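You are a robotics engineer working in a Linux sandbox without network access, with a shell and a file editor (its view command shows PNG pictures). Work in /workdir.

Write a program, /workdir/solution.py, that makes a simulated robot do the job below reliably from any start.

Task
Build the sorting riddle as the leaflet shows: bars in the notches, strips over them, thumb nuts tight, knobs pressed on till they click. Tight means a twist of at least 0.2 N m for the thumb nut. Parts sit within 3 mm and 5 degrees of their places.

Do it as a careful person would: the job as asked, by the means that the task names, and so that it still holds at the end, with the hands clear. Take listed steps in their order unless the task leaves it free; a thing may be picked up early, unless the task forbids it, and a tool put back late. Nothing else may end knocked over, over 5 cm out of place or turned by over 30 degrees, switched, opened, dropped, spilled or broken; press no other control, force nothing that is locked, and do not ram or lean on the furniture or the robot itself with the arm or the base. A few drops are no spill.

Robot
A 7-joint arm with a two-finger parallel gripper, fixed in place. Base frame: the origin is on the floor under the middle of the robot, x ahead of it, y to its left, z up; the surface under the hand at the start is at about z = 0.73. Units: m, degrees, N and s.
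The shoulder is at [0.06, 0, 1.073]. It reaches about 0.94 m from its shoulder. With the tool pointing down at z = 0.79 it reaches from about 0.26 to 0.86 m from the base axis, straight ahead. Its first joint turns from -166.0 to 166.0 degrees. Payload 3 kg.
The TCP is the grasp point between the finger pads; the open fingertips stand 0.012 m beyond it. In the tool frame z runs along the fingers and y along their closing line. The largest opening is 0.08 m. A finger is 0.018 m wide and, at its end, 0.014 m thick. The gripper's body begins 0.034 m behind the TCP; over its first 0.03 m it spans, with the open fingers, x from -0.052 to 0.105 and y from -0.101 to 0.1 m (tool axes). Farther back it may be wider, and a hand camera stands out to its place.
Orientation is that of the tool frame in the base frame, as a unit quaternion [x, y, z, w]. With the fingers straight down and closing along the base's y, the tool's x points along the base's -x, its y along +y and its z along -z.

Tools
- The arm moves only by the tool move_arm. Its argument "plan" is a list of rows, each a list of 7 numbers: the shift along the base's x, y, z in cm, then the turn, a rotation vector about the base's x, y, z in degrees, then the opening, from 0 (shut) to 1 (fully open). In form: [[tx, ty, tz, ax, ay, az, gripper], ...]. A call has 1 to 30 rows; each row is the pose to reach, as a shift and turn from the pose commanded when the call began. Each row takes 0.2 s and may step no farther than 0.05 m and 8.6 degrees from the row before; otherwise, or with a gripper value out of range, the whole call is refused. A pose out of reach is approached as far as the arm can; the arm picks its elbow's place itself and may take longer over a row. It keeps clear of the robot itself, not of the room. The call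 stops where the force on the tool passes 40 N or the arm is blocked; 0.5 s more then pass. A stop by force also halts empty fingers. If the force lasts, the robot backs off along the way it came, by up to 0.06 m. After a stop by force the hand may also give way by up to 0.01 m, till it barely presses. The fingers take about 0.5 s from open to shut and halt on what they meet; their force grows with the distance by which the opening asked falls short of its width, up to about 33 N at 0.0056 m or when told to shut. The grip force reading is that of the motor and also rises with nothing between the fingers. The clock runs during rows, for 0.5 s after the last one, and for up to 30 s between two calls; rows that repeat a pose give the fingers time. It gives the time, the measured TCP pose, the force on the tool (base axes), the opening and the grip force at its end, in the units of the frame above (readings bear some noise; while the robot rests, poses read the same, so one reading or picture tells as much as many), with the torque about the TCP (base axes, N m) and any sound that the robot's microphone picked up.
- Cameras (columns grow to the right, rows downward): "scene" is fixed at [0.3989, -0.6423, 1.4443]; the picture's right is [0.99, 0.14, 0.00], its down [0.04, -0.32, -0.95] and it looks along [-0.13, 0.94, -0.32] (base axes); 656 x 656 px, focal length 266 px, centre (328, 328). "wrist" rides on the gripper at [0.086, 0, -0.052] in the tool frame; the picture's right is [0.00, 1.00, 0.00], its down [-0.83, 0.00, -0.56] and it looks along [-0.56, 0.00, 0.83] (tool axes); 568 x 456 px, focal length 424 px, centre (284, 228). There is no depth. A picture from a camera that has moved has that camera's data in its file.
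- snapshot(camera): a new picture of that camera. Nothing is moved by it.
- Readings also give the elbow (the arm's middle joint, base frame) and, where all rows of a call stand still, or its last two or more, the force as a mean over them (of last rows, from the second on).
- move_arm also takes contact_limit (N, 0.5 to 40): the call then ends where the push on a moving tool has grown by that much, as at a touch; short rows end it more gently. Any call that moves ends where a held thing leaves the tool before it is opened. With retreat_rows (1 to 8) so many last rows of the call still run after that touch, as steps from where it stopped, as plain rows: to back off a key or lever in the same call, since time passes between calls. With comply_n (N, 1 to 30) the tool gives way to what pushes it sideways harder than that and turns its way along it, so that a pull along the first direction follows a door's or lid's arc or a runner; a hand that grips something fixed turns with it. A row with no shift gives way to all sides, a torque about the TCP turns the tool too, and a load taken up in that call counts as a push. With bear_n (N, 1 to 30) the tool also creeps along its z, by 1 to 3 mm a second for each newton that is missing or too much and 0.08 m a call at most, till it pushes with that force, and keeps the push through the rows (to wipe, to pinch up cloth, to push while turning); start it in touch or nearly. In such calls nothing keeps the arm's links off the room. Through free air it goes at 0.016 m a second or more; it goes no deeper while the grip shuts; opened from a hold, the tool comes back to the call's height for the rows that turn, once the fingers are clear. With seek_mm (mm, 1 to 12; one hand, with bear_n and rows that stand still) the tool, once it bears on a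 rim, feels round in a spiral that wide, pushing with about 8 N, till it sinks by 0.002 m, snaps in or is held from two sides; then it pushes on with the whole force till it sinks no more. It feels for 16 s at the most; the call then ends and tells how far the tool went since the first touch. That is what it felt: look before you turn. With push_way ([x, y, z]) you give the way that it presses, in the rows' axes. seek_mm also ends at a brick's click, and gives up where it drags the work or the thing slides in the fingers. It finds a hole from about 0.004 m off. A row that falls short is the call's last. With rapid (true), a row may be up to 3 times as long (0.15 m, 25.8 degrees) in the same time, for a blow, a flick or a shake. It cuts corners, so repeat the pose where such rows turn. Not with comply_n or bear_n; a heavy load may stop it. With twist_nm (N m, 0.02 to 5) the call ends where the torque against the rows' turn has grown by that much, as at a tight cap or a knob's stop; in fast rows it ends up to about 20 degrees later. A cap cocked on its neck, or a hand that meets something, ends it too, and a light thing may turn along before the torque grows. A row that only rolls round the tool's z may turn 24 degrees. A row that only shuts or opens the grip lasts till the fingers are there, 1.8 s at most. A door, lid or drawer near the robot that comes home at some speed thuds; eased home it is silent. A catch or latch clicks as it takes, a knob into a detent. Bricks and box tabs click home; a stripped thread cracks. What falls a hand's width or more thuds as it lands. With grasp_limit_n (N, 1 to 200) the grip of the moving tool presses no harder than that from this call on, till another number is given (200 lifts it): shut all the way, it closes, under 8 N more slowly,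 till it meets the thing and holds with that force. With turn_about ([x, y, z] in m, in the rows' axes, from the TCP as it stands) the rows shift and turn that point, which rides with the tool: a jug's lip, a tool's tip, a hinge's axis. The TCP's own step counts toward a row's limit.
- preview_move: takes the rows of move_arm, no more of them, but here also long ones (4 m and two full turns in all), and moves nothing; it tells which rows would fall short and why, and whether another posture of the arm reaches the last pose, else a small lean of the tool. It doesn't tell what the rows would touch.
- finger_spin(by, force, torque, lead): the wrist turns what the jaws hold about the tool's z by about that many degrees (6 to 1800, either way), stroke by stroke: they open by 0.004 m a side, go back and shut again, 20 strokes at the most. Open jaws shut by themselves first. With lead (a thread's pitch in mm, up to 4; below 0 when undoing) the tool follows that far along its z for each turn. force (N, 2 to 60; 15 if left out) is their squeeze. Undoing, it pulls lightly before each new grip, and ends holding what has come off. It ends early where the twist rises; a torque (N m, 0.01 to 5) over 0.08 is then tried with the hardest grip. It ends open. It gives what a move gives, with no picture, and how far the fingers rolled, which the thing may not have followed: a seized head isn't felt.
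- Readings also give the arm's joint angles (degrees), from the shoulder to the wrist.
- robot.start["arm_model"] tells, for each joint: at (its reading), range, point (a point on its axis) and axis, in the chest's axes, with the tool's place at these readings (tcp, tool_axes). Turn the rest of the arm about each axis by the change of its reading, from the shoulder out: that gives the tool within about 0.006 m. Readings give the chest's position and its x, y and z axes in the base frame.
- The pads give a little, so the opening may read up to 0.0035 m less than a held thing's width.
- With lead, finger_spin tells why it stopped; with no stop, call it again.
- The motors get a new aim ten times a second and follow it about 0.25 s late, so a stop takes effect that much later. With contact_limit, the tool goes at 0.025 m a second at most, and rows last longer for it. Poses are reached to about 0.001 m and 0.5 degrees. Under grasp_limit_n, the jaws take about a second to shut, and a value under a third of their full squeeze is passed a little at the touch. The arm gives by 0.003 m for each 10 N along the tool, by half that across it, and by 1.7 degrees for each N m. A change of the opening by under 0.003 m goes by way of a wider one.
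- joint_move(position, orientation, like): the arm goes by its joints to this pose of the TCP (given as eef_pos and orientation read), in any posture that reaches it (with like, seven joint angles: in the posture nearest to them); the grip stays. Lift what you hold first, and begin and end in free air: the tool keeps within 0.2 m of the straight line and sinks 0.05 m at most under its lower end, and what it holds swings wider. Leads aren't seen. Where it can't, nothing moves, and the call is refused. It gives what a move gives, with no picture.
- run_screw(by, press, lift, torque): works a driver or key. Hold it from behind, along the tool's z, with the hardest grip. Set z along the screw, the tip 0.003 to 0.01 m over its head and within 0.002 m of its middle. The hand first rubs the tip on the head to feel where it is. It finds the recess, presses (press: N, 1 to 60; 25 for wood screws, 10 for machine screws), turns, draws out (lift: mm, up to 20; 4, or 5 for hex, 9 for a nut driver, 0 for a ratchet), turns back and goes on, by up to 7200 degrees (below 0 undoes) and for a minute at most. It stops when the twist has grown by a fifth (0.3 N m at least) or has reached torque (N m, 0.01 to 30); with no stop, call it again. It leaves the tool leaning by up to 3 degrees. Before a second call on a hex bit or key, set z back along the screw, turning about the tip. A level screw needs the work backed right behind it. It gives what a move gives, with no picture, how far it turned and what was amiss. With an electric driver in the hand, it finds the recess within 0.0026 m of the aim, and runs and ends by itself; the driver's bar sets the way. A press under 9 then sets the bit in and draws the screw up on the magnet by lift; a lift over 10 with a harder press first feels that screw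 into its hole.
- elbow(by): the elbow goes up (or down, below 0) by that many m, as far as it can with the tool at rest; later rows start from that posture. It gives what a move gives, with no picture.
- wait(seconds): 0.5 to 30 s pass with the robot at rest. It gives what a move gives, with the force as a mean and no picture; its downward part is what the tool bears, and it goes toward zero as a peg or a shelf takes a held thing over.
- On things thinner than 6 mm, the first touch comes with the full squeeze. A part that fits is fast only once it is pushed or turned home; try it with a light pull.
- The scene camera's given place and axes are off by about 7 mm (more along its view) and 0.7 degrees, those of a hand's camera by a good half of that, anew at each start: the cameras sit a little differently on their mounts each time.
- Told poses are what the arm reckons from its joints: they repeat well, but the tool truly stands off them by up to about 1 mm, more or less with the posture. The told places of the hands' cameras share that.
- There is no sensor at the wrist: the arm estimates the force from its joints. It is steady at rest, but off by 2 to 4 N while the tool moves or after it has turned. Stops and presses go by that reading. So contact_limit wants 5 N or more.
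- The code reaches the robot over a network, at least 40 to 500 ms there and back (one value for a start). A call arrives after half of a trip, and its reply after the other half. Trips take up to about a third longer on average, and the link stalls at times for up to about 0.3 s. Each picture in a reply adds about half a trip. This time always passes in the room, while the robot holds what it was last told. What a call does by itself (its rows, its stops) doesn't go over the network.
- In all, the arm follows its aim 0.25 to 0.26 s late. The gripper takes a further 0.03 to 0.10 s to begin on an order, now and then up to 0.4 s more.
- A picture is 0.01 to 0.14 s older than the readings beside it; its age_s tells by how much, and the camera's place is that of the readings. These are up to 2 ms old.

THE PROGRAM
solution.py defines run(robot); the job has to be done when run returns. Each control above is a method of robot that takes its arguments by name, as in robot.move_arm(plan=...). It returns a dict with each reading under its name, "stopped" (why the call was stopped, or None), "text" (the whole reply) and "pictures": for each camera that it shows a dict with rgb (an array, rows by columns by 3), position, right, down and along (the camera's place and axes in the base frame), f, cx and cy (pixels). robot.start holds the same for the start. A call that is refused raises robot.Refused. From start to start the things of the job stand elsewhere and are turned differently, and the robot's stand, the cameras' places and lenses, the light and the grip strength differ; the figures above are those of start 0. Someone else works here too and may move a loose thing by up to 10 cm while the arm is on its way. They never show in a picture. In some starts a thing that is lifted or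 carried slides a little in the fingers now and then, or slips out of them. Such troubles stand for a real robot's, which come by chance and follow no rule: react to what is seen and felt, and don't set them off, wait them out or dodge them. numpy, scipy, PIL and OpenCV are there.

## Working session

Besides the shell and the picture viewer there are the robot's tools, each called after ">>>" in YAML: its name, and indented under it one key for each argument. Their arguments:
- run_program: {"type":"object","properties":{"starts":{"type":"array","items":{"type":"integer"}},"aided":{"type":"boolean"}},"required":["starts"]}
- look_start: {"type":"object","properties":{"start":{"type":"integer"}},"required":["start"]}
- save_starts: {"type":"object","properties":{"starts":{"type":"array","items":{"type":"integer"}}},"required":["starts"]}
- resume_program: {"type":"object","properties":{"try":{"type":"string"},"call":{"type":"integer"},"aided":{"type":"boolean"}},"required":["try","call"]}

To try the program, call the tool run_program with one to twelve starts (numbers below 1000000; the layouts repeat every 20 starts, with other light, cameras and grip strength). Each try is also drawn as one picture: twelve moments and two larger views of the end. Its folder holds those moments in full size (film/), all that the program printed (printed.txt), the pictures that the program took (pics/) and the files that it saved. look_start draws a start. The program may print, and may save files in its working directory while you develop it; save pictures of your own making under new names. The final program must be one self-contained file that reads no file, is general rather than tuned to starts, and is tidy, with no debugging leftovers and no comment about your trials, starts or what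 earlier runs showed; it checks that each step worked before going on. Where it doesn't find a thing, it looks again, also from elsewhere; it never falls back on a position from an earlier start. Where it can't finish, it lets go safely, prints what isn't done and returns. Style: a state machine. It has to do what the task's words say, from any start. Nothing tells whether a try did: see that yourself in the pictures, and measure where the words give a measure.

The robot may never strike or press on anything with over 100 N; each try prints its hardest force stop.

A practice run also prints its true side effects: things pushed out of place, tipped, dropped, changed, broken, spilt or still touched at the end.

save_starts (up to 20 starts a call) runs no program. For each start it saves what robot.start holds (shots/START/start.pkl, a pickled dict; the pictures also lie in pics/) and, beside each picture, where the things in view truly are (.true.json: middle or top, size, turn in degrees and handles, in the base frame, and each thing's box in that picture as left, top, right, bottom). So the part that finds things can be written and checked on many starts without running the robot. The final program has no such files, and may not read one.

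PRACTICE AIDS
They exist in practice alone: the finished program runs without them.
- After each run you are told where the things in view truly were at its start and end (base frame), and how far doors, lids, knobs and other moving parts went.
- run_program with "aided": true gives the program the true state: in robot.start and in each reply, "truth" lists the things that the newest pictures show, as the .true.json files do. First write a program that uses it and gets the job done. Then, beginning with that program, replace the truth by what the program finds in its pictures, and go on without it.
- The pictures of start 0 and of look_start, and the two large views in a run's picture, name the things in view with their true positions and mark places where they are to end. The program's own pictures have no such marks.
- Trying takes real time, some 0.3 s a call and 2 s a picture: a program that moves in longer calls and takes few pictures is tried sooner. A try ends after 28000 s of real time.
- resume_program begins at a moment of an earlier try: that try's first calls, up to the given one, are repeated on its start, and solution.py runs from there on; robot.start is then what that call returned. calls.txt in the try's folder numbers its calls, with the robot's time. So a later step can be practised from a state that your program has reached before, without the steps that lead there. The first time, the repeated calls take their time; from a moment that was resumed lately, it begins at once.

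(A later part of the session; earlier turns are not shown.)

View /workdir/tmp/m_scene0.png

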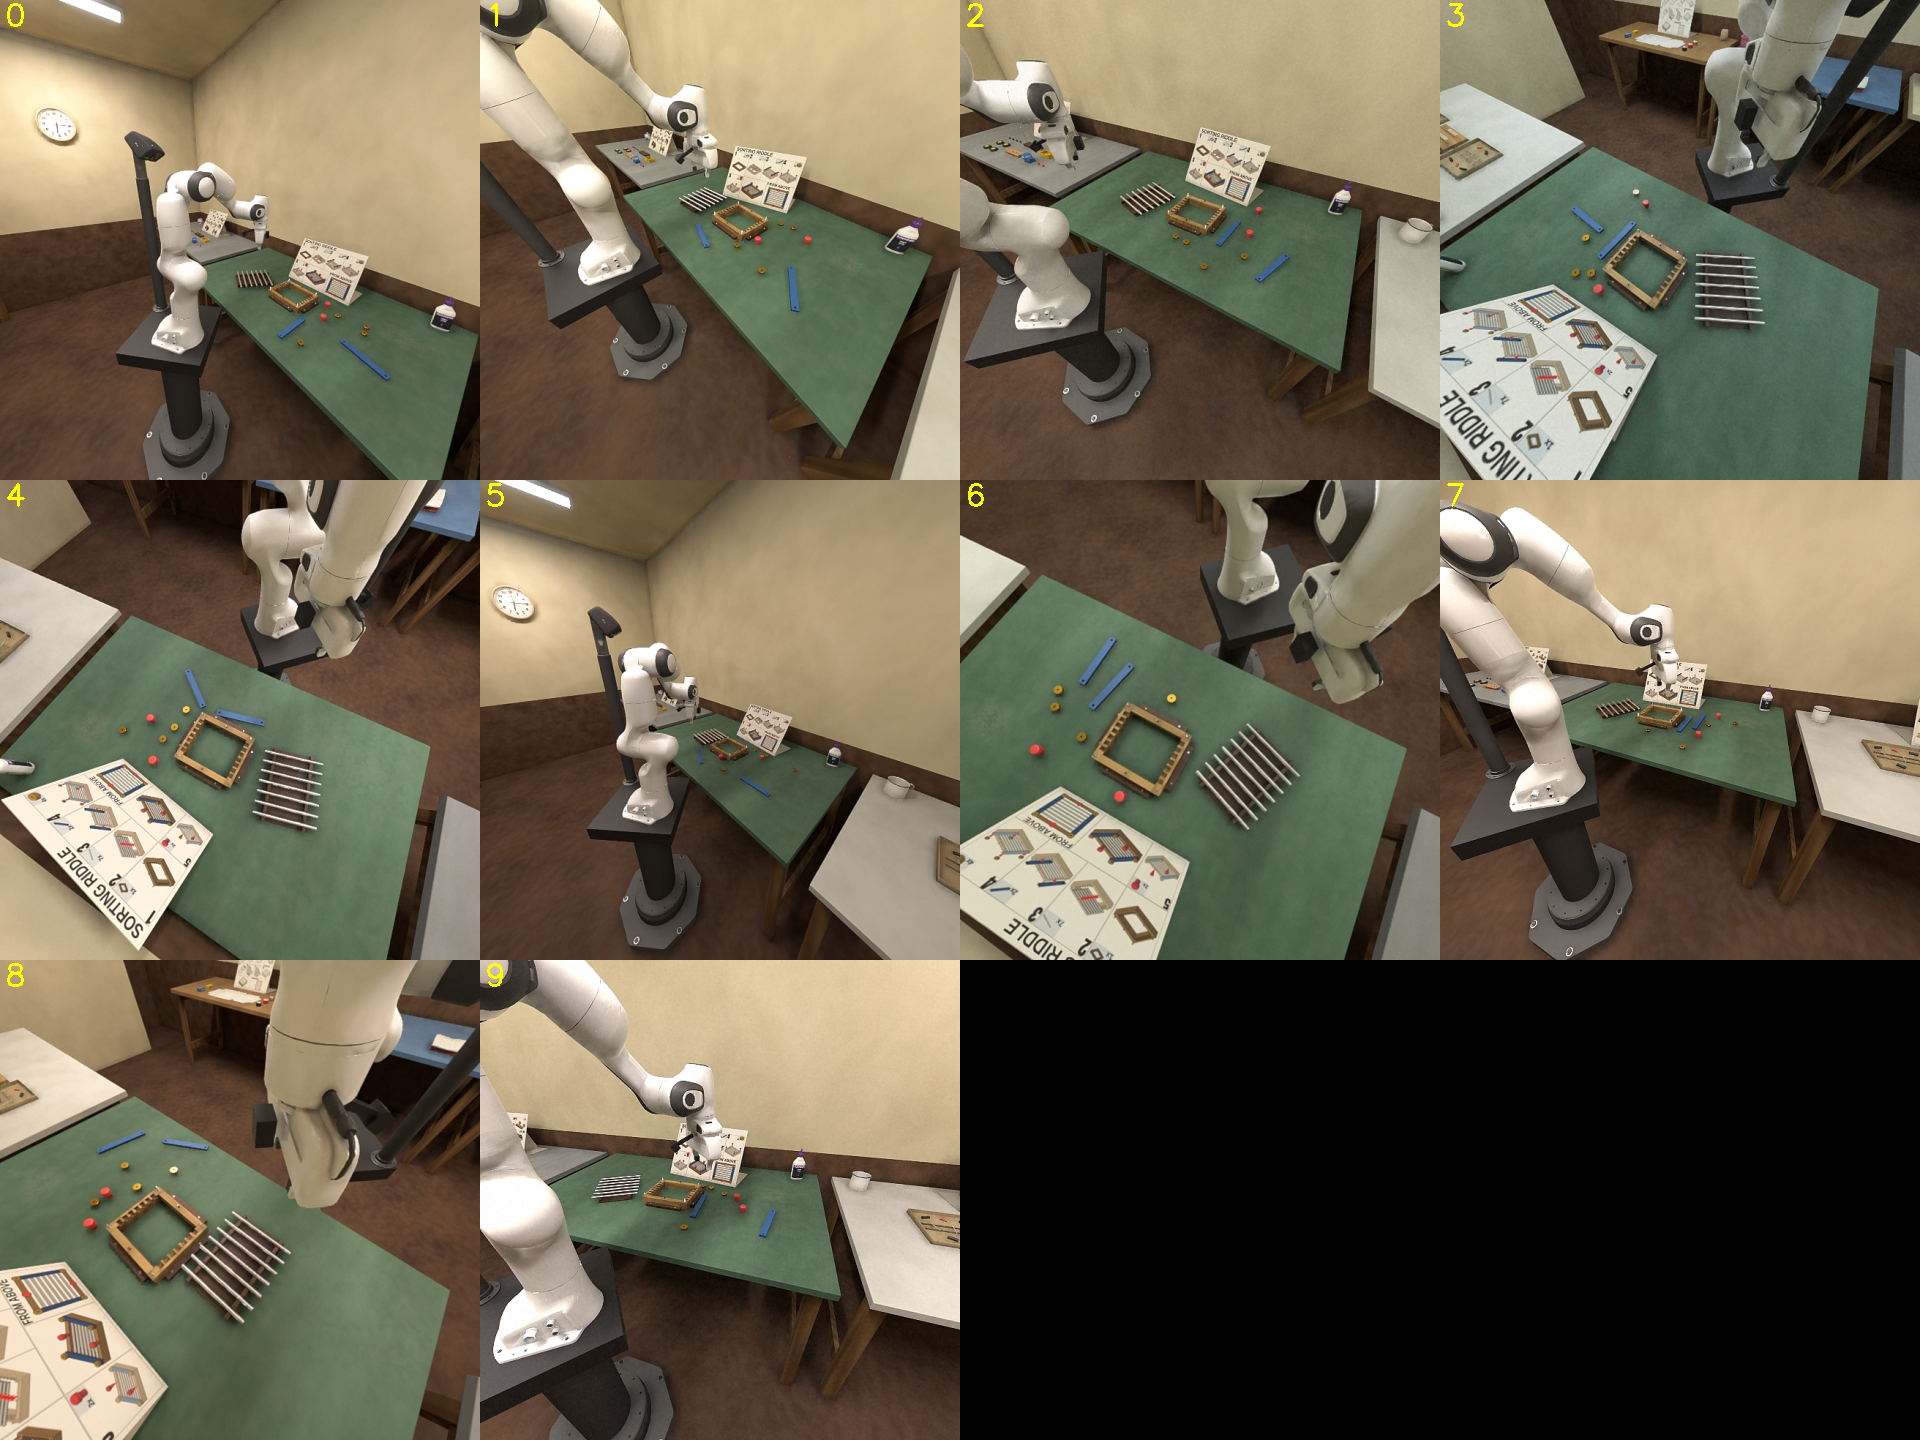

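View /workdir/tmp/m_wrist0.png

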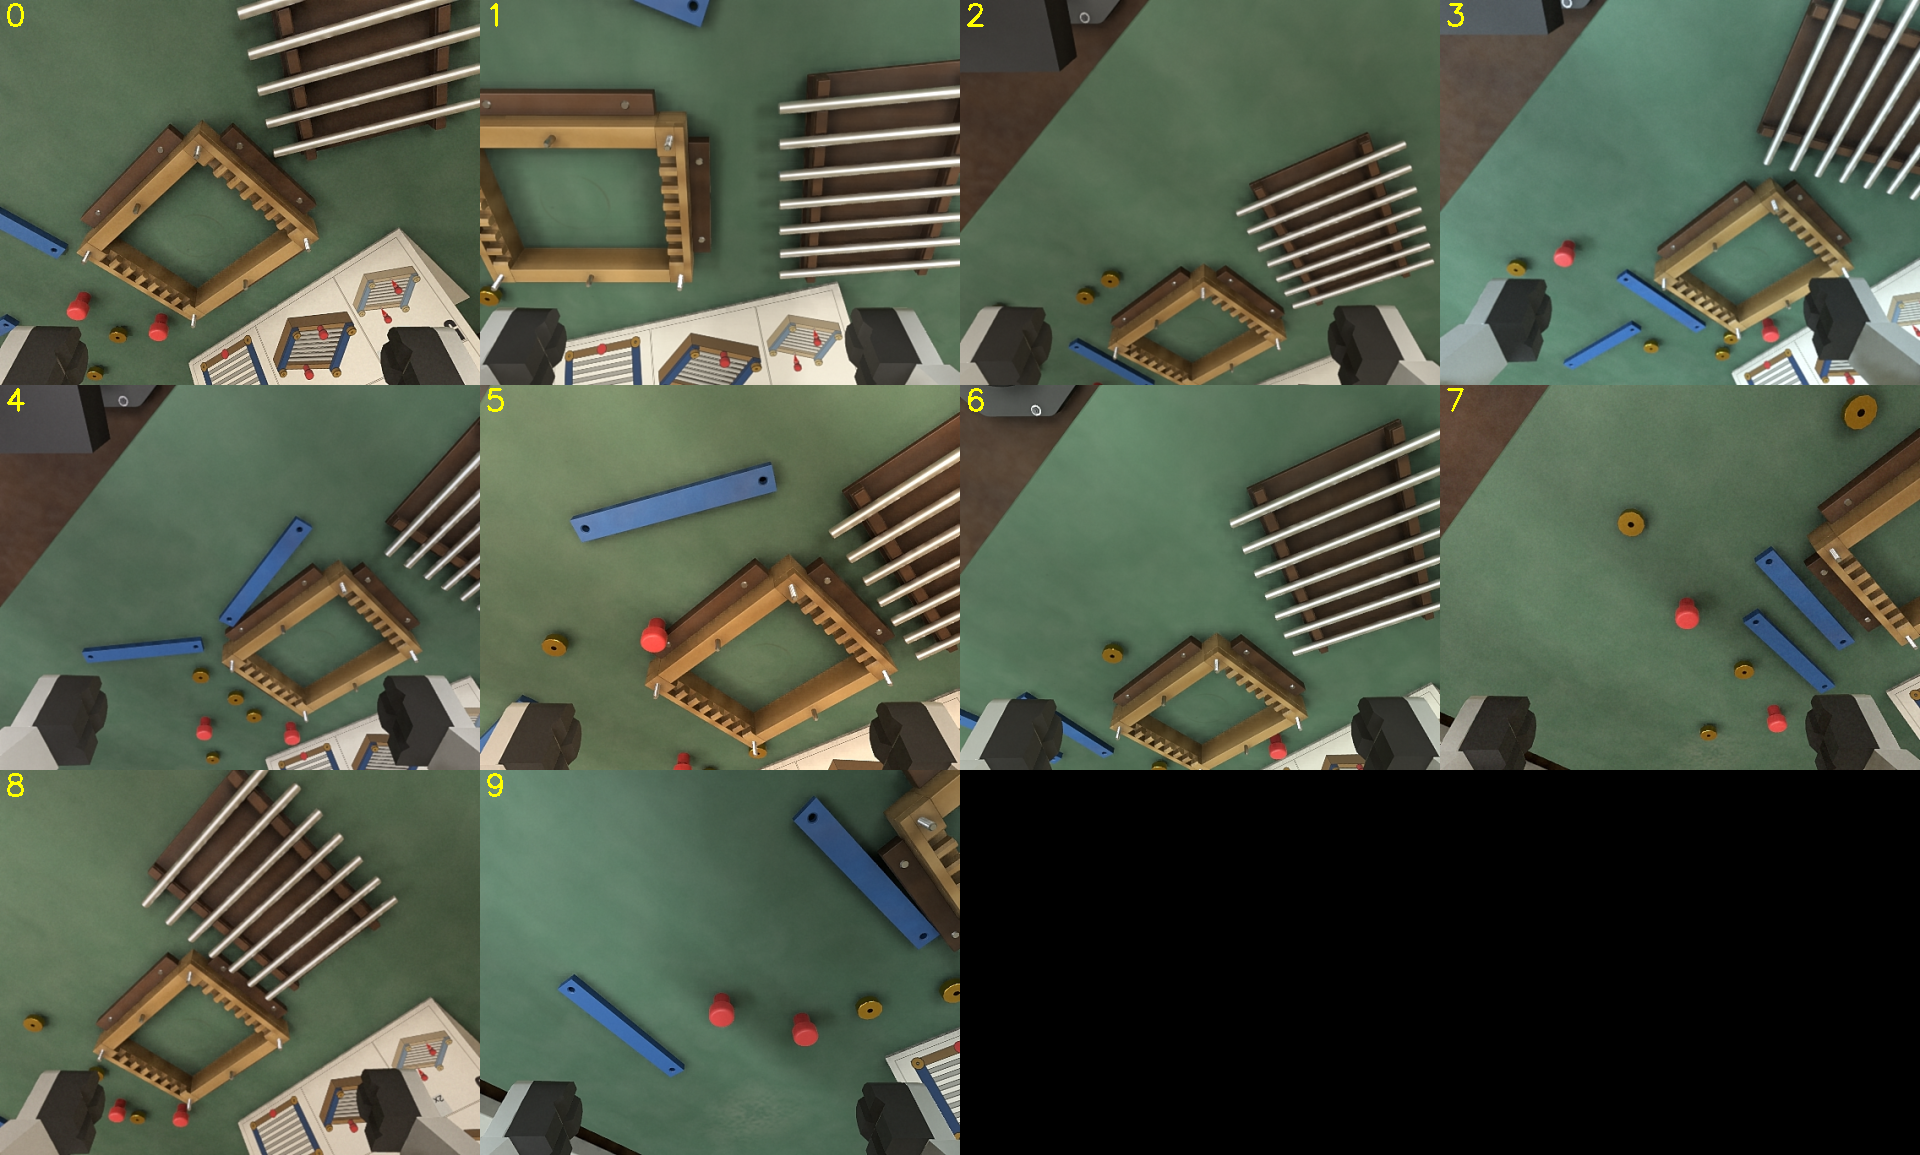

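View /workdir/tmp/m_scene1.png

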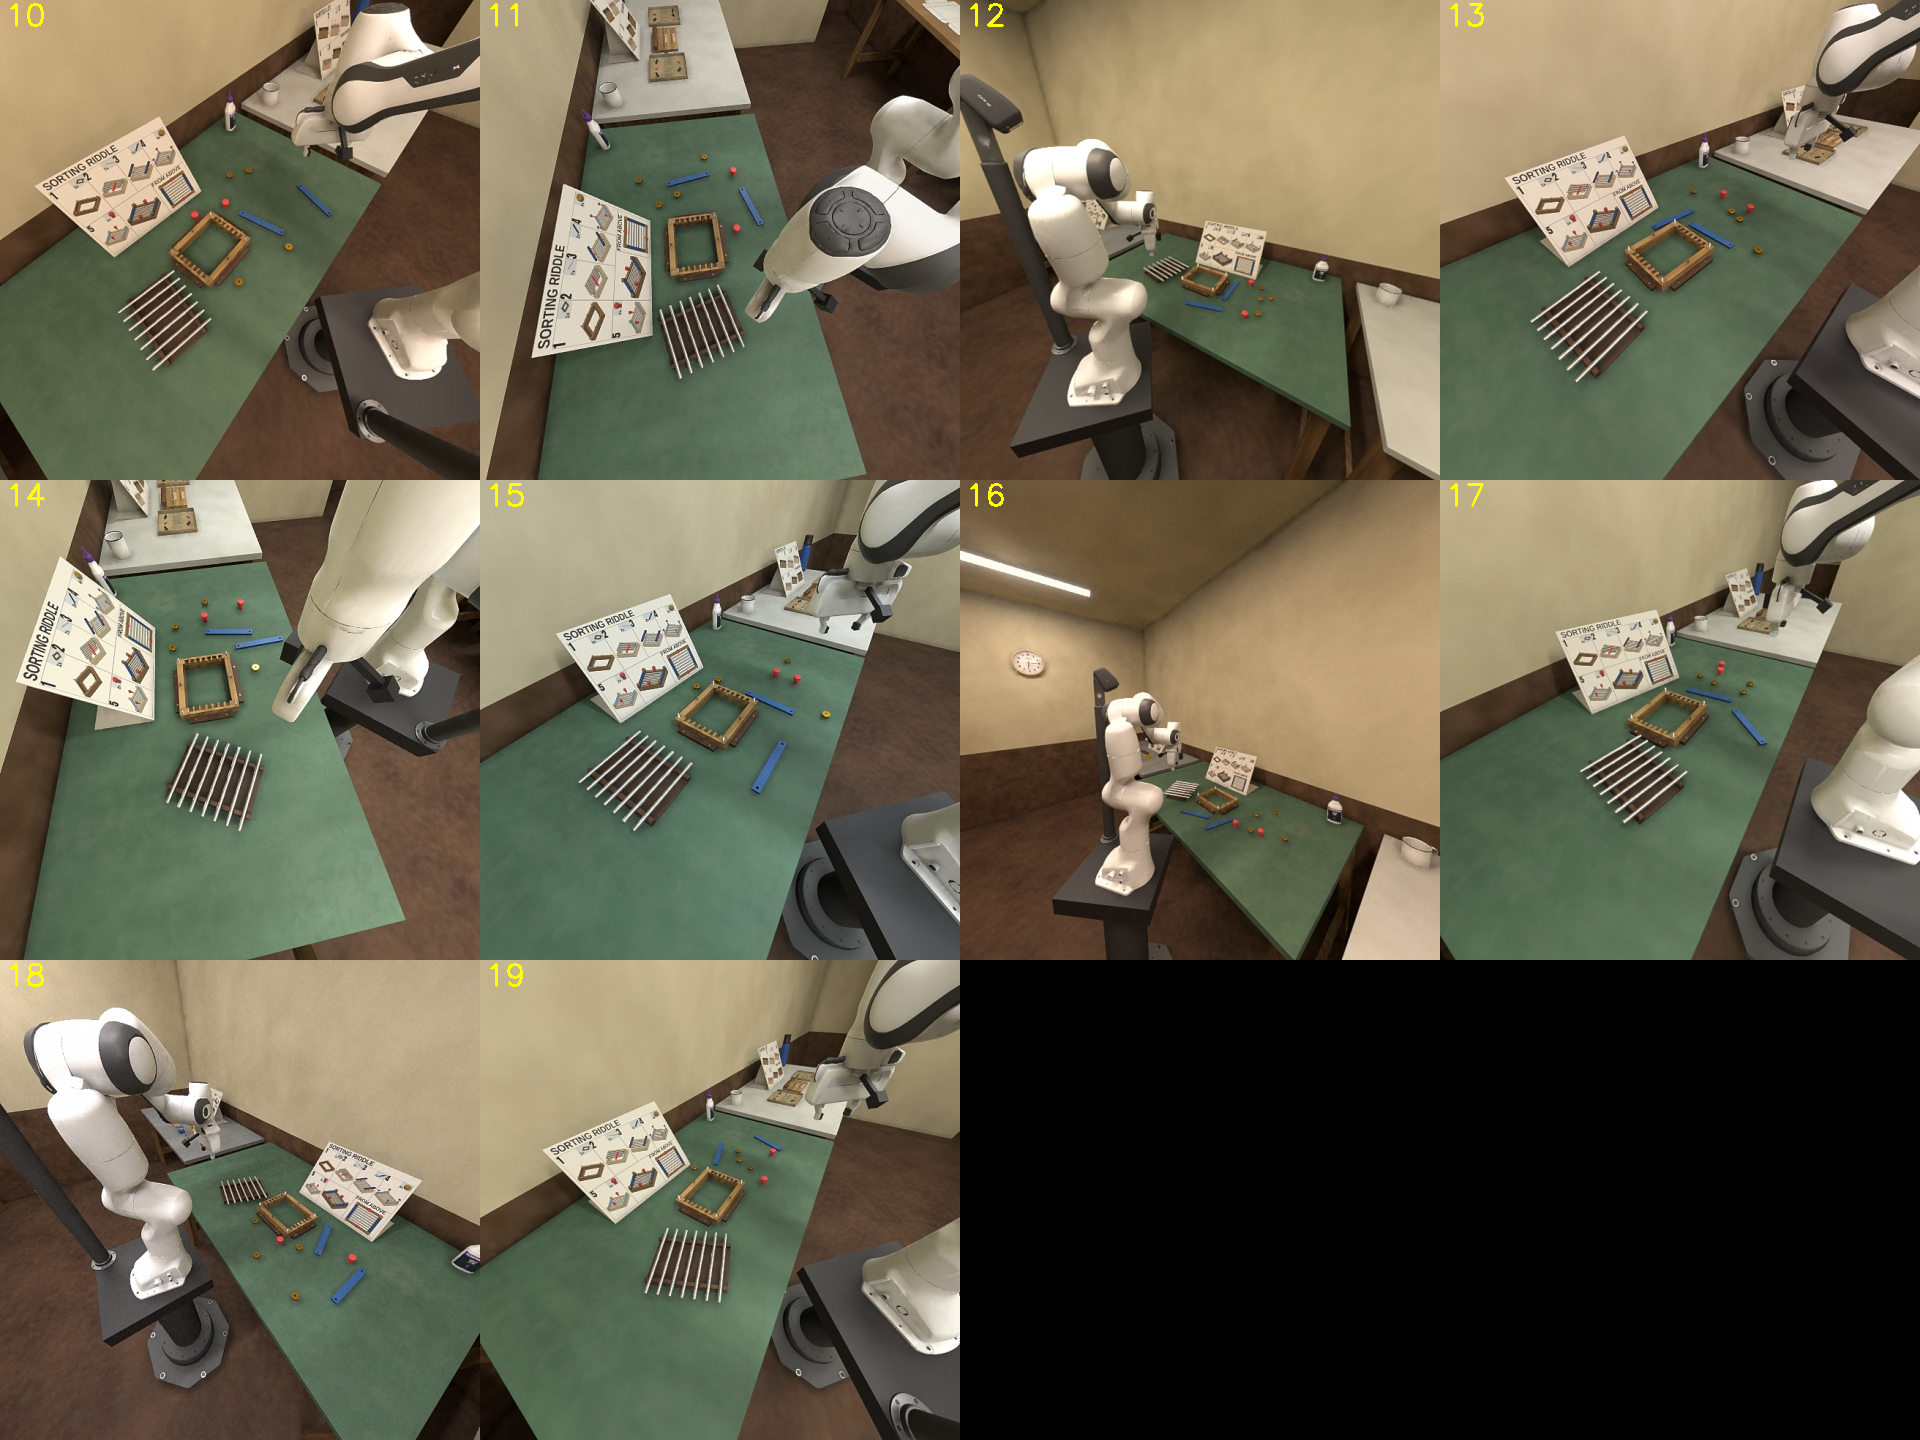

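View /workdir/tmp/m_wrist1.png

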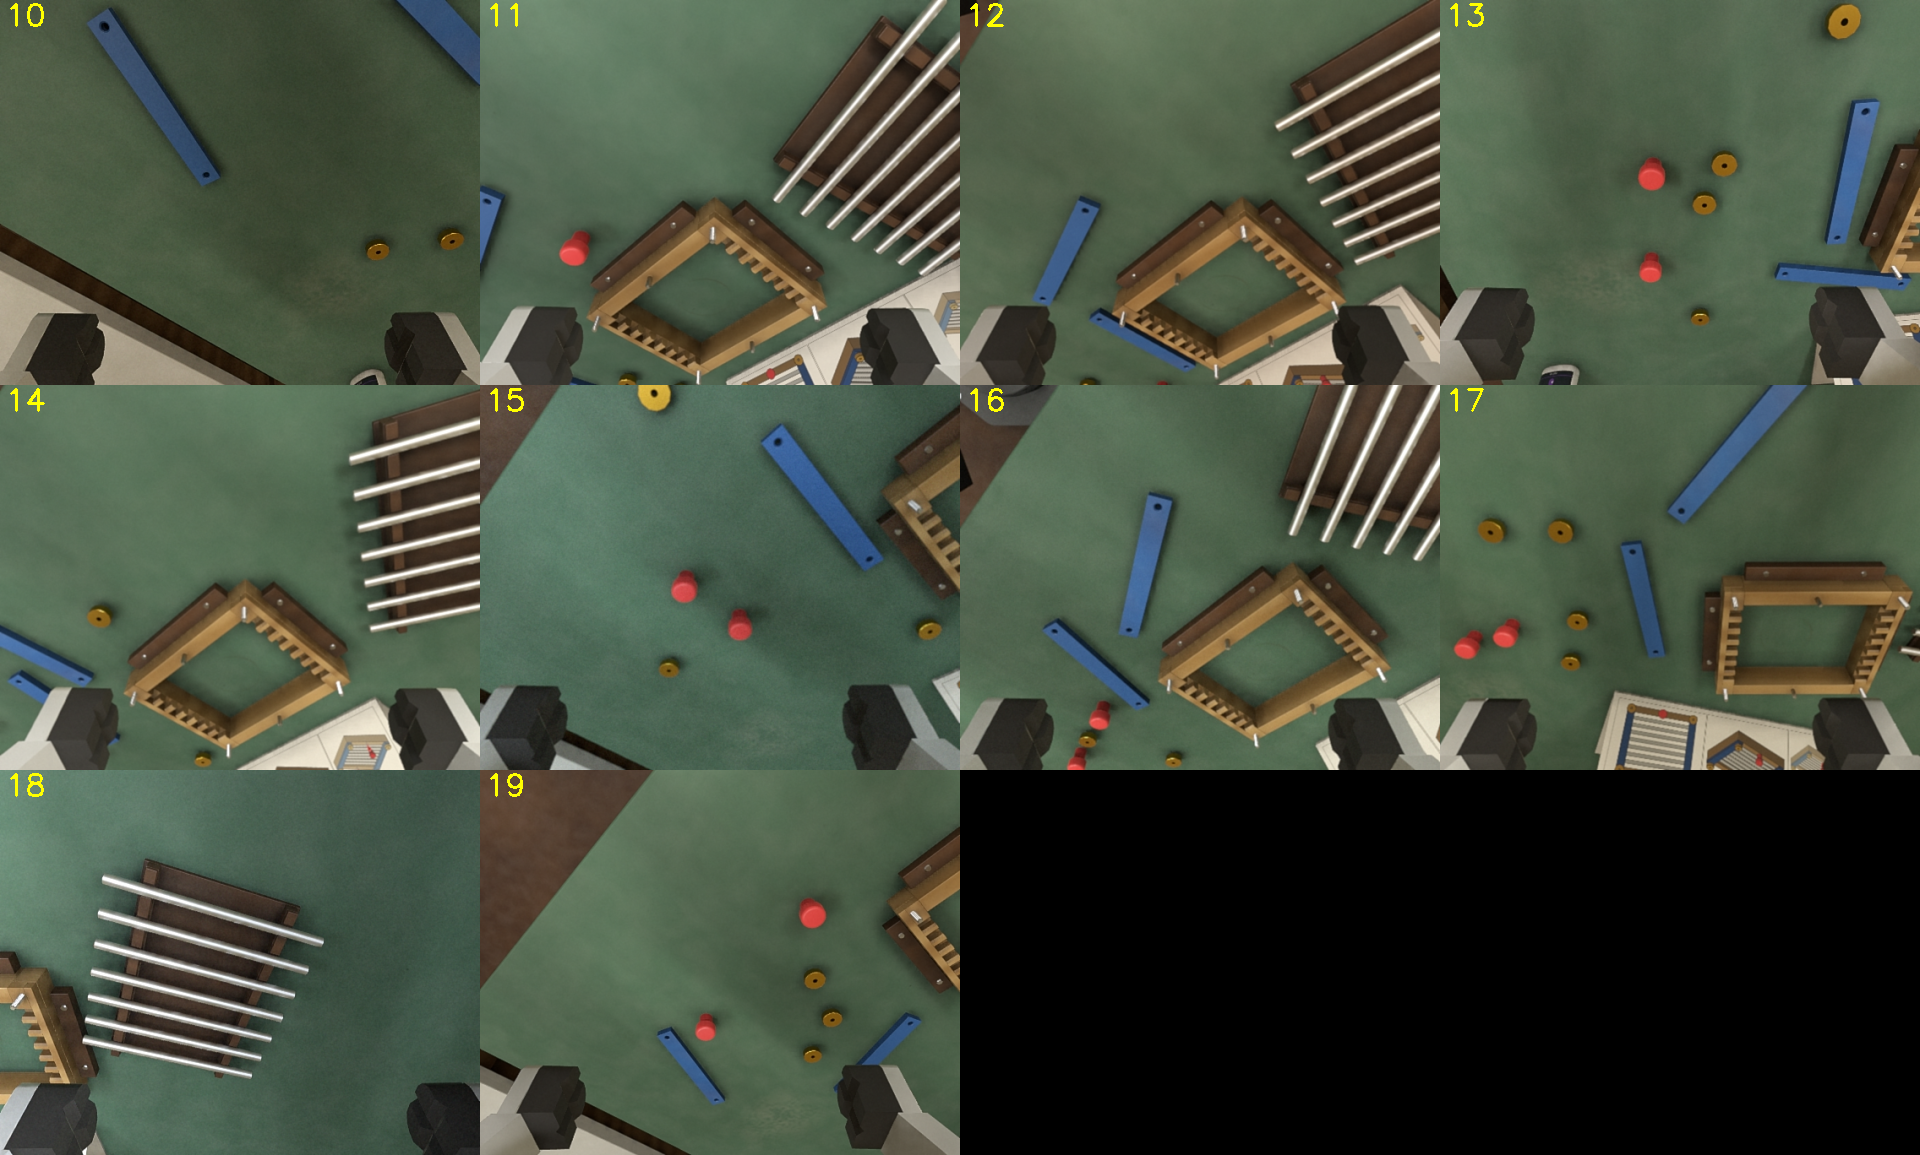

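```bash
cd /workdir; cat > solution.py <<'E'
import numpy as np, time, pickle
from scipy.spatial.transform import Rotation as Rot
DOWN = Rot.from_quat([0,1,0,0])
def ori(yaw, pitch=0):
    return Rot.from_euler('z',yaw,degrees=True)*Rot.from_euler('y',pitch,degrees=True)*DOWN
def run(robot):
    print(dir(robot))
    st={'p':np.array(robot.start['eef_pos']),'R':Rot.from_quat(robot.start['orientation'])}
    def go(p,R,g=1,**k):
        p=np.array(p,float)
        d=p-st['p']; rv=(R*st['R'].inv()).as_rotvec(degrees=True)
        n=int(max(1,np.ceil(np.linalg.norm(d)/0.04),np.ceil(np.linalg.norm(rv)/8)))
        plan=[[*(d*100*i/n),*(rv*i/n),g] for i in range(1,n+1)]
        plan=[[float(x) for x in r] for r in plan]
        t=time.time()
        r=robot.move_arm(plan=plan,**k)
        st['p']=p; st['R']=R
        print('->',p,time.time()-t,list(r['pictures'].keys()),r['text'])
        return r
    def snap(c='wrist'):
        t=time.time()
        r=robot.snapshot(camera=c)
        print('snap',time.time()-t,list(r.keys()),list(r['pictures'].keys()))
        return r
    print(robot.start.get('truth'))
    r=go([0.60,-0.08,1.0],ori(0,-30)); snap()
    r=go([0.58,-0.12,0.95],ori(0,34)); 
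    print(r.get('truth'))
    r=go([0.58,-0.12,0.86],ori(0,0)); 
    r=go([0.618,-0.14,0.85],ori(-90,0)); 
    r=go([0.57,-0.289,0.80],ori(-90,0)); 
    r=go([0.57,-0.289,0.85],ori(0,0)); 
    r=go([0.479,-0.246,0.76],ori(0,0)); 
    r=go([0.479,-0.246,0.86],ori(0,0)); 
    r=go([0.60,0.17,0.86],ori(0,0)); 
    r=go([0.60,0.17,0.84],ori(80,0)); 
    print(robot.preview_move(plan=[[30,0,-8,0,0,0,1]]))
    print(robot.wait(seconds=0.5))
E
```

```text
(no output)
```

>>> run_program:
  starts: [1]
  aided: true

```text
start 1: the program ran to its end; ended at 23 s after 13 calls; force stops 0; side effects: none; picture: runs/003_start1/film.png
truly, at the start (base frame, m): aluminium bar middle [0.501, 0.175, 0.753], turned 0.0 degrees; aluminium bar middle [0.534, 0.178, 0.753], turned 0.0 degrees; aluminium bar middle [0.568, 0.182, 0.753], turned 0.0 degrees; aluminium bar middle [0.602, 0.185, 0.753], turned 0.0 degrees; aluminium bar middle [0.636, 0.189, 0.753], turned 0.0 degrees; aluminium bar middle [0.67, 0.192, 0.753], turned 0.0 degrees; aluminium bar middle [0.704, 0.196, 0.753], turned 0.0 degrees; clamp strip middle [0.405, -0.078, 0.735], turned 69.0 degrees; clamp strip middle [0.489, -0.528, 0.735], turned 38.0 degrees; thumb nut middle [0.768, -0.271, 0.737], turned 20.0 degrees; thumb nut middle [0.789, -0.331, 0.737], turned 106.0 degrees; thumb nut middle [0.479, -0.246, 0.737], turned 22.0 degrees; thumb nut middle [0.453, -0.412, 0.737], turned 3.0 degrees; red knob middle [0.742, -0.431, 0.747], turned -162.0 degrees; red knob middle [0.567, -0.289, 0.747], turned -118.0 degrees; riddle frame middle [0.618, -0.12, 0.757], turned -90.0 degrees
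truly, at the end (base frame, m): aluminium bar middle [0.501, 0.175, 0.753], turned 0.0 degrees; aluminium bar middle [0.534, 0.178, 0.753], turned 0.0 degrees; aluminium bar middle [0.568, 0.182, 0.753], turned 0.0 degrees; aluminium bar middle [0.602, 0.185, 0.753], turned 0.0 degrees; aluminium bar middle [0.636, 0.189, 0.753], turned 0.0 degrees; aluminium bar middle [0.67, 0.192, 0.753], turned 0.0 degrees; aluminium bar middle [0.704, 0.196, 0.753], turned 0.0 degrees; clamp strip middle [0.405, -0.078, 0.735], turned 69.0 degrees; clamp strip middle [0.489, -0.528, 0.735], turned 38.0 degrees; thumb nut middle [0.768, -0.271, 0.737], turned 20.0 degrees; thumb nut middle [0.789, -0.331, 0.737], turned 106.0 degrees; thumb nut middle [0.479, -0.246, 0.737], turned 22.0 degrees; thumb nut middle [0.453, -0.412, 0.737], turned 3.0 degrees; red knob middle [0.742, -0.431, 0.747], turned -162.0 degrees; red knob middle [0.567, -0.289, 0.747], turned -118.0 degrees; bar rest middle [0.602, 0.185, 0.741], turned -84.0 degrees
 'joint angles': [-2.3, 25.4, 19.1, 123.5, -14.7, 33.2, -52.3], 'elbow': [0.2671, 0.019, 1.3251], 'chest position': [-0.0001, 0.0, 1.073], 'chest axes': [[1.0, 0.0, 0.0], [0.0, 1.0, 0.0], [0.0, 0.0, 1.0]], 'truth': [{'name': 'aluminium bar', 'centre': [0.501, 0.175, 0.753], 'size': [0.01, 0.01, 0.206], 'yaw': 0.0, 'tilt': 90, 'foot_top_z': [0.748, 0.758]}, {'name': 'aluminium bar', 'centre': [0.534, 0.178, 0.753], 'size': [0.01, 0.01, 0.206], 'yaw': 0.0, 'tilt': 90, 'foot_top_z': [0.748, 0.758]}, {'name': 'aluminium bar', 'centre': [0.568, 0.182, 0.753], 'size': [0.01, 0.01, 0.206], 'yaw': 0.0, 'tilt': 90, 'foot_top_z': [0.748, 0.758]}, {'name': 'aluminium bar', 'centre': [0.602, 0.185, 0.753], 'size': [0.01, 0.01, 0.206], 'yaw': 0.0, 'tilt': 90,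 'foot_top_z': [0.748, 0.758]}, {'name': 'aluminium bar', 'centre': [0.636, 0.189, 0.753], 'size': [0.01, 0.01, 0.206], 'yaw': 0.0, 'tilt': 90, 'foot_top_z': [0.748, 0.758]}, {'name': 'aluminium bar', 'centre': [0.67, 0.192, 0.753], 'size': [0.01, 0.01, 0.206], 'yaw': 0.0, 'tilt': 90, 'foot_top_z': [0.748, 0.758]}, {'name': 'aluminium bar', 'centre': [0.704, 0.196, 0.753], 'size': [0.01, 0.01, 0.206], 'yaw': 0.0, 'tilt': 90, 'foot_top_z': [0.748, 0.758]}, {'name': 'clamp strip', 'centre': [0.405, -0.078, 0.735], 'size': [0.19, 0.024, 0.01], 'yaw': 69.0, 'tilt': 0, 'foot_top_z': [0.73, 0.74]}, {'name': 'clamp strip', 'centre': [0.489, -0.528, 0.735], 'size': [0.19, 0.024, 0.01], 'yaw': 38.0, 'tilt': 0, 'foot_top_z': [0.73, 0.74]}, {'name': 'thumb nut', 'centre': [0.768, -0.271, 0.737], 'size': [0.026, 0.026, 0.015], 'yaw': 20.0, 'tilt': 0, 'foot_top_z': [0.73, 0.745]}, {'name': 'thumb nut', 'centre': [0.789, -0.331, 0.737], 'size': [0.026, 0.026, 0.015], 'yaw': 106.0, 'tilt': 0, 'foot_top_z': [0.73, 0.745]}, {'name': 'thumb nut', 'centre': [0.479, -0.246, 0.737], 'size': [0.026, 0.026, 0.015], 'yaw': 22.0, 'tilt': 0, 'foot_top_z': [0.73, 0.745]}, {'name': 'thumb nut', 'centre': [0.453, -0.412, 0.737], 'size': [0.026, 0.026, 0.015], 'yaw': 3.0, 'tilt': 0, 'foot_top_z': [0.73, 0.745]}, {'name': 'red knob', 'centre': [0.742, -0.431, 0.747], 'size': [0.028, 0.028, 0.034], 'yaw': -162.0, 'tilt': 0, 'foot_top_z': [0.73, 0.764]}, {'name': 'red knob', 'centre': [0.567, -0.289, 0.747], 'size': [0.028, 0.028, 0.034], 'yaw': -118.0, 'tilt': 0, 'foot_top_z': [0.73, 0.764]}, {'name': 'bar rest', 'centre': [0.602, 0.185, 0.741], 'size': [0.15, 0.244, 0.022], 'yaw': -84.0, 'tilt': 0, 'foot_top_z': [0.73, 0.752]}], 'pictures': {}}
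```

```bash
cd /workdir; ls -R runs/003_start1; cat runs/003_start1/calls.txt | cut -c1-200; grep -v "^\[{" runs/003_start1/printed.txt | cut -c1-420 | head -70; tail -3 runs/003_start1/printed.txt | cut -c1-700
```

```text
runs/003_start1:
calls.txt
film
film.png
pics
printed.txt
solution.py

runs/003_start1/film:
00_0s.png
01_0s.png
02_6s.png
03_6s.png
04_6s.png
05_14s.png
06_14s.png
07_19s.png
08_19s.png
09_19s.png
10_23s.png
11_23s.png

runs/003_start1/pics:
000_scene.json
000_scene.png
000_wrist.json
000_wrist.png
002_wrist.json
002_wrist.png
1 1.5 s move_arm
2 1.6 s snapshot
3 4.1 s move_arm
4 5.8 s move_arm
5 8.9 s move_arm
6 10.5 s move_arm
7 13.5 s move_arm
8 14.9 s move_arm
9 16.1 s move_arm
10 18.9 s move_arm
11 21.7 s move_arm
12 21.8 s preview_move
13 22.9 s wait
['Refused', '__class__', '__delattr__', '__dict__', '__dir__', '__doc__', '__eq__', '__firstlineno__', '__format__', '__ge__', '__getattr__', '__getattribute__', '__getstate__', '__gt__', '__hash__', '__init__', '__init_subclass__', '__le__', '__lt__', '__module__', '__ne__', '__new__', '__reduce__', '__reduce_ex__', '__repr__', '__setattr__', '__sizeof__', '__static_attributes__', '__str__', '__subclasshook__', '__w
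-> [ 0.6  -0.08  1.  ] 0.6930527687072754 [] clock: 1.5
eef_pos: [0.6001, -0.0801, 0.9997]
orientation: [0.0, 0.966, 0.002, 0.259]
ft_force: [-0.4, 1.2, 1.0]
wrist_torque: [-0.01, -0.01, -0.23]
finger_gap: 0.0802
grip_force: 0.0
joint angles: [4.0, -2.4, -10.4, 144.4, 20.9, 8.6, -26.3]
elbow: [0.1291, -0.01, 1.392]
joints allow a turn about the tool's z of: [140.0, -180.0]
chest position: [-0.0001, 0.0, 1.073]
chest axes: [[1.0, -0.0001, 0.0], [0.0001, 1.0, 0.0], [0.0, 0.0, 1.0]]
snap 0.46897268295288086 ['stopped', 'text', 'taken', 'truth', 'pictures'] ['wrist']
-> [ 0.58 -0.12  0.95] 0.8353042602539062 [] clock: 4.1
eef_pos: [0.58, -0.1203, 0.9507]
orientation: [0.002, 0.957, -0.001, -0.289]
ft_force: [1.0, 0.4, -1.2]
wrist_torque: [0.02, 0.18, -0.24]
finger_gap: 0.0802
grip_force: 0.0
joint angles: [-0.7, 25.8, -11.5, 99.6, -2.0, 88.0, -11.7]
elbow: [0.27, -0.0189, 1.322]
joints allow a turn about the tool's z of: [170.0, -210.0]
chest position: [-0.0001, 0.0, 1.073]
chest axes: [[1.0, 0.0, 0.0], [0.0, 1.0, 0.0], [0.0, 0.0, 1.0]]
-> [ 0.58 -0.12  0.86] 0.5088000297546387 [] clock: 5.8
eef_pos: [0.5798, -0.1195, 0.8603]
orientation: [0.002, 1.0, 0.001, -0.001]
ft_force: [0.9, 0.3, 1.0]
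wrist_torque: [0.02, 0.0, -0.24]
finger_gap: 0.0802
grip_force: 0.0
joint angles: [-3.2, 17.6, -9.5, 130.7, 5.6, 32.1, -16.8]
elbow: [0.232, -0.023, 1.3499]
joints allow a turn about the tool's z of: [170.0, -230.0]
chest position: [-0.0002, 0.0, 1.073]
chest axes: [[1.0, 0.0, 0.0001], [0.0, 1.0, 0.0], [-0.0001, 0.0, 1.0]]
-> [ 0.618 -0.14   0.85 ] 1.1387653350830078 [] clock: 8.9
eef_pos: [0.6178, -0.1406, 0.8498]
orientation: [0.708, 0.706, -0.001, 0.003]
ft_force: [-2.4, 0.9, 3.6]
wrist_torque: [0.06, -0.33, 0.0]
finger_gap: 0.0802
grip_force: 0.0
joint angles: [9.9, 26.1, -23.7, 121.6, 17.3, 35.3, 64.4]
elbow: [0.2701, 0.003, 1.323]
joints allow a turn about the tool's z of: [80.0, -320.0]
chest position: [-0.0001, 0.0, 1.073]
chest axes: [[1.0, 0.0, 0.0], [0.0, 1.0, 0.0], [0.0, 0.0, 1.0]]
-> [ 0.57  -0.289  0.8  ] 0.49256277084350586 [] clock: 10.5
eef_pos: [0.5702, -0.2891, 0.7998]
orientation: [0.707, 0.708, 0.0, 0.001]
ft_force: [-2.0, 1.2, 3.0]
wrist_torque: [0.05, -0.43, -0.17]
finger_gap: 0.0802
grip_force: 0.0
joint angles: [-7.0, 34.1, -21.7, 117.8, 23.0, 32.0, 44.9]
elbow: [0.2951, -0.0601, 1.292]
joints allow a turn about the tool's z of: [90.0, -310.0]
chest position: [-0.0002, 0.0, 1.073]
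chest axes: [[1.0, -0.0001, 0.0001], [0.0001, 1.0, 0.0], [-0.0001, 0.0, 1.0]]
-> [ 0.57  -0.289  0.85 ] 0.8600420951843262 [] clock: 13.5
eef_pos: [0.57, -0.2892, 0.85]
orientation: [-0.003, 1.0, -0.001, 0.0]
ft_force: [-0.8, 0.1, 0.4]
wrist_torque: [0.09, -0.09, -0.12]
finger_gap: 0.0802
grip_force: 0.0
joint angles: [-22.6, 25.5, -6.9, 119.5, 5.1, 35.2, -33.2]
chest axes: [[1.0, 0.0, 0.0], [0.0, 1.0, 0.0], [0.0, 0.0, 1.0]]
{'stopped': None, 'text': 'would fall short: row 1 (row 1: the arm is stretched; short by 0.059 m and 0.0 degrees; no clear posture reaches the last pose from here)', 'would fall short': 'row 1 (row 1: the arm is stretched; short by 0.059 m and 0.0 degrees; no clear posture reaches the last pose from here)', 'truth': [{'name': 'aluminium bar', 'centre': [0.501, 0.175, 0.753], 'size': [0.01, 0.01, 0.206], 'yaw': 0.0, 'tilt': 90, 'foot_top_z': [0.748, 0.758]}, {'name': 'aluminium bar', 'centre': [0.534, 0.178, 0.753], 'size': [0.01, 0.01, 0.206], 'yaw': 0.0, 'tilt': 90, 'foot_top_z': [0.748, 0.758]}, {'name': 'aluminium bar', 'centre': [0.568, 0.182, 0.753], 'size': [0.01, 0.01, 0.206], 'yaw':
{'stopped': None, 'text': 'clock: 22.9\neef_pos: [0.5999, 0.1695, 0.8401]\norientation: [-0.641, 0.767, 0.001, 0.0]\nft_force: [2.4, 1.6, -2.2]\nmean force: [2.47, 1.48, -2.26]\nwrist_torque: [-0.51, 0.28, -0.11]\nfinger_gap: 0.0802\ngrip_force: 0.1\njoint angles: [-2.3, 25.4, 19.1, 123.5, -14.7, 33.2, -52.3]\nelbow: [0.2671, 0.019, 1.3251]\nchest position: [-0.0001, 0.0, 1.073]\nchest axes: [[1.0, 0.0, 0.0], [0.0, 1.0, 0.0], [0.0, 0.0, 1.0]]', 'clock': 22.9, 'eef_pos': [0.5999, 0.1695, 0.8401], 'orientation': [-0.641, 0.767, 0.001, 0.0], 'ft_force': [2.4, 1.6, -2.2], 'mean force': [2.47, 1.48, -2.26], 'wrist_torque': [-0.51, 0.28, -0.11], 'finger_gap': 0.0802, 'grip_force':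 0.1, 'joint angl
```

```bash
cd /workdir; cat > solution.py <<'E'
import numpy as np, time, pickle
from scipy.spatial.transform import Rotation as Rot
DOWN = Rot.from_quat([0,1,0,0])
def ori(yaw, pitch=0):
    return Rot.from_euler('z',yaw,degrees=True)*Rot.from_euler('y',pitch,degrees=True)*DOWN
def run(robot):
    st={'p':np.array(robot.start['eef_pos']),'R':Rot.from_quat(robot.start['orientation'])}
    log=[]
    def go(p,R,g=1,s=True,**k):
        p=np.array(p,float)
        d=p-st['p']; rv=(R*st['R'].inv()).as_rotvec(degrees=True)
        n=int(max(1,np.ceil(np.linalg.norm(d)/0.04),np.ceil(np.linalg.norm(rv)/8)))
        plan=[[*(d*100*i/n),*(rv*i/n),g] for i in range(1,n+1)]
        plan=[[float(x) for x in r] for r in plan]
        r=robot.move_arm(plan=plan+[plan[-1]],**k)
        st['p']=p; st['R']=R
        print('->',p,r['eef_pos'],r['orientation'],r['stopped'])
        if s:
            q=robot.snapshot(camera='wrist')
            print(q['text'])
            log.append((r,q))
        return r
    go([0.66,-0.08,0.98],ori(0,-35))
    go([0.58,-0.12,0.98],ori(0,0),s=False)
    go([0.60,-0.12,0.93],ori(0,34))
    go([0.64,-0.12,0.86],ori(0,0))
    go([0.618,-0.16,0.85],ori(-90,0))
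    go([0.618,-0.24,0.82],ori(-90,0))
    go([0.618,-0.08,0.85],ori(90,0))
    go([0.57,-0.289,0.85],ori(0,0),s=False)
    go([0.567,-0.289,0.78],ori(0,0))
    go([0.50,-0.289,0.80],ori(0,0),s=False)
    go([0.479,-0.246,0.76],ori(0,0))
    go([0.44,-0.27,0.80],ori(0,0),s=False)
    go([0.44,-0.27,0.77],ori(0,-35))
    go([0.44,-0.27,0.86],ori(0,0),s=False)
    go([0.64,0.17,0.86],ori(0,0))
    go([0.60,0.14,0.80],ori(84,0))
    pickle.dump(log,open('log.pkl','wb'))
E
```

```text
(no output)
```

>>> run_program:
  starts: [1]

```text
start 1: the program ran to its end; ended at 37 s after 27 calls; force stops 0; side effects: none; picture: runs/004_start1/film.png
truly, at the start (base frame, m): aluminium bar middle [0.501, 0.175, 0.753], turned 0.0 degrees; aluminium bar middle [0.534, 0.178, 0.753], turned 0.0 degrees; aluminium bar middle [0.568, 0.182, 0.753], turned 0.0 degrees; aluminium bar middle [0.602, 0.185, 0.753], turned 0.0 degrees; aluminium bar middle [0.636, 0.189, 0.753], turned 0.0 degrees; aluminium bar middle [0.67, 0.192, 0.753], turned 0.0 degrees; aluminium bar middle [0.704, 0.196, 0.753], turned 0.0 degrees; clamp strip middle [0.405, -0.078, 0.735], turned 69.0 degrees; clamp strip middle [0.489, -0.528, 0.735], turned 38.0 degrees; thumb nut middle [0.768, -0.271, 0.737], turned 20.0 degrees; thumb nut middle [0.789, -0.331, 0.737], turned 106.0 degrees; thumb nut middle [0.479, -0.246, 0.737], turned 22.0 degrees; thumb nut middle [0.453, -0.412, 0.737], turned 3.0 degrees; red knob middle [0.742, -0.431, 0.747], turned -162.0 degrees; red knob middle [0.567, -0.289, 0.747], turned -118.0 degrees; riddle frame middle [0.618, -0.12, 0.757], turned -90.0 degrees
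truly, at the end (base frame, m): aluminium bar middle [0.501, 0.175, 0.753], turned 0.0 degrees; aluminium bar middle [0.534, 0.178, 0.753], turned 0.0 degrees; aluminium bar middle [0.568, 0.182, 0.753], turned 0.0 degrees; aluminium bar middle [0.602, 0.185, 0.753], turned 0.0 degrees; aluminium bar middle [0.636, 0.189, 0.753], turned 0.0 degrees; aluminium bar middle [0.67, 0.192, 0.753], turned 0.0 degrees; aluminium bar middle [0.704, 0.196, 0.753], turned 0.0 degrees; clamp strip middle [0.405, -0.078, 0.735], turned 69.0 degrees; clamp strip middle [0.489, -0.528, 0.735], turned 38.0 degrees; thumb nut middle [0.768, -0.271, 0.737], turned 20.0 degrees; thumb nut middle [0.789, -0.331, 0.737], turned 106.0 degrees; thumb nut middle [0.479, -0.246, 0.737], turned 22.0 degrees; thumb nut middle [0.453, -0.412, 0.737], turned 3.0 degrees; red knob middle [0.742, -0.431, 0.747], turned -162.0 degrees; red knob middle [0.567, -0.289, 0.747], turned -118.0 degrees; bar rest middle [0.602, 0.185, 0.741], turned -84.0 degrees
-> [ 0.66 -0.08  0.98] [0.6598, -0.0805, 0.98] [0.002, 0.953, -0.001, 0.302] None
taken
-> [ 0.58 -0.12  0.98] [0.5797, -0.1203, 0.9803] [0.002, 1.0, 0.002, 0.003] None
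-> [ 0.6  -0.12  0.93] [0.5996, -0.1194, 0.9301] [-0.001, 0.957, 0.001, -0.29] None
taken
-> [ 0.64 -0.12  0.86] [0.6402, -0.1205, 0.8598] [0.001, 1.0, -0.001, 0.001] None
taken
-> [ 0.618 -0.16   0.85 ] [0.6179, -0.1598, 0.8503] [0.708, 0.706, 0.001, 0.002] None
taken
-> [ 0.618 -0.24   0.82 ] [0.618, -0.2408, 0.8202] [0.707, 0.707, 0.001, 0.002] None
taken
-> [ 0.618 -0.08   0.85 ] [0.6178, -0.0803, 0.8506] [0.708, -0.706, 0.001, 0.001] None
taken
-> [ 0.57  -0.289  0.85 ] [0.5704, -0.2891, 0.8503] [0.0, 1.0, 0.001, 0.003] None
-> [ 0.567 -0.289  0.78 ] [0.5665, -0.289, 0.7804] [-0.001, 1.0, 0.001, 0.003] None
taken
-> [ 0.5   -0.289  0.8  ] [0.4996, -0.2891, 0.8] [-0.001, 1.0, 0.001, 0.003] None
-> [ 0.479 -0.246  0.76 ] [0.479, -0.246, 0.7604] [-0.001, 1.0, 0.001, 0.003] None
taken
-> [ 0.44 -0.27  0.8 ] [0.4399, -0.2706, 0.8] [-0.001, 1.0, 0.001, 0.003] None
-> [ 0.44 -0.27  0.77] [0.4398, -0.2706, 0.7699] [0.001, 0.953, 0.001, 0.302] None
taken
-> [ 0.44 -0.27  0.86] [0.4401, -0.2703, 0.8596] [0.001, 1.0, 0.001, -0.001] None
-> [0.64 0.17 0.86] [0.64, 0.1697, 0.86] [0.001, 1.0, 0.0, -0.001] None
taken
-> [0.6  0.14 0.8 ] [0.6002, 0.1397, 0.7997] [-0.67, 0.742, 0.001, 0.0] None
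taken
```

```bash
cd /workdir; ls runs/004_start1 runs/004_start1/pics; cat > tmp/tile.py <<'E'
import sys, numpy as np, cv2
# usage: tile.py out cols scale files...
out=sys.argv[1]; cols=int(sys.argv[2]); sc=float(sys.argv[3])
ims=[]
for f in sys.argv[4:]:
    crop=None
    if '@' in f:
        f,c=f.split('@'); crop=[int(x) for x in c.split(',')]
    im=cv2.imread(f)
    if crop: im=im[crop[1]:crop[3],crop[0]:crop[2]]
    im=cv2.resize(im,None,fx=sc,fy=sc,interpolation=cv2.INTER_CUBIC if sc>1 else cv2.INTER_AREA)
    cv2.putText(im,f.split('/')[-1][:14],(3,14),0,0.45,(0,255,255),1)
    ims.append(im)
h=max(i.shape[0] for i in ims); w=max(i.shape[1] for i in ims)
ims=[np.pad(i,((0,h-i.shape[0]),(0,w-i.shape[1]),(0,0))) for i in ims]
while len(ims)%cols: ims.append(ims[0]*0)
cv2.imwrite(out,np.vstack([np.hstack(ims[i:i+cols]) for i in range(0,len(ims),cols)]))
E
cd runs/004_start1/pics; python3 /workdir/tmp/tile.py /workdir/tmp/a.png 1 2 002_wrist.png; python3 /workdir/tmp/tile.py /workdir/tmp/b.png 2 1.6 005_wrist.png 007_wrist.png 009_wrist.png 011_wrist.png
```

```text
runs/004_start1:
calls.txt
film
film.png
log.pkl
pics
printed.txt
solution.py

runs/004_start1/pics:
000_scene.json
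000_scene.png
000_wrist.json
000_wrist.png
002_wrist.json
002_wrist.png
006_wrist.json
006_wrist.png
008_wrist.json
008_wrist.png
011_wrist.json
011_wrist.png
013_wrist.json
013_wrist.png
016_wrist.json
016_wrist.png
019_wrist.json
019_wrist.png
023_wrist.json
023_wrist.png
026_wrist.json
026_wrist.png
030_wrist.json
030_wrist.png
033_wrist.json
033_wrist.png[ WARN:0@0.012] global loadsave.cpp:275 findDecoder imread_('005_wrist.png'): can't open/read file: check file path/integrity
Traceback (most recent call last):
  File "/workdir/tmp/tile.py", line 11, in <module>
    im=cv2.resize(im,None,fx=sc,fy=sc,interpolation=cv2.INTER_CUBIC if sc>1 else cv2.INTER_AREA)
cv2.error: OpenCV(4.12.0) /io/opencv/modules/imgproc/src/resize.cpp:4208: error: (-215:Assertion failed) !ssize.empty() in function 'resize'
```

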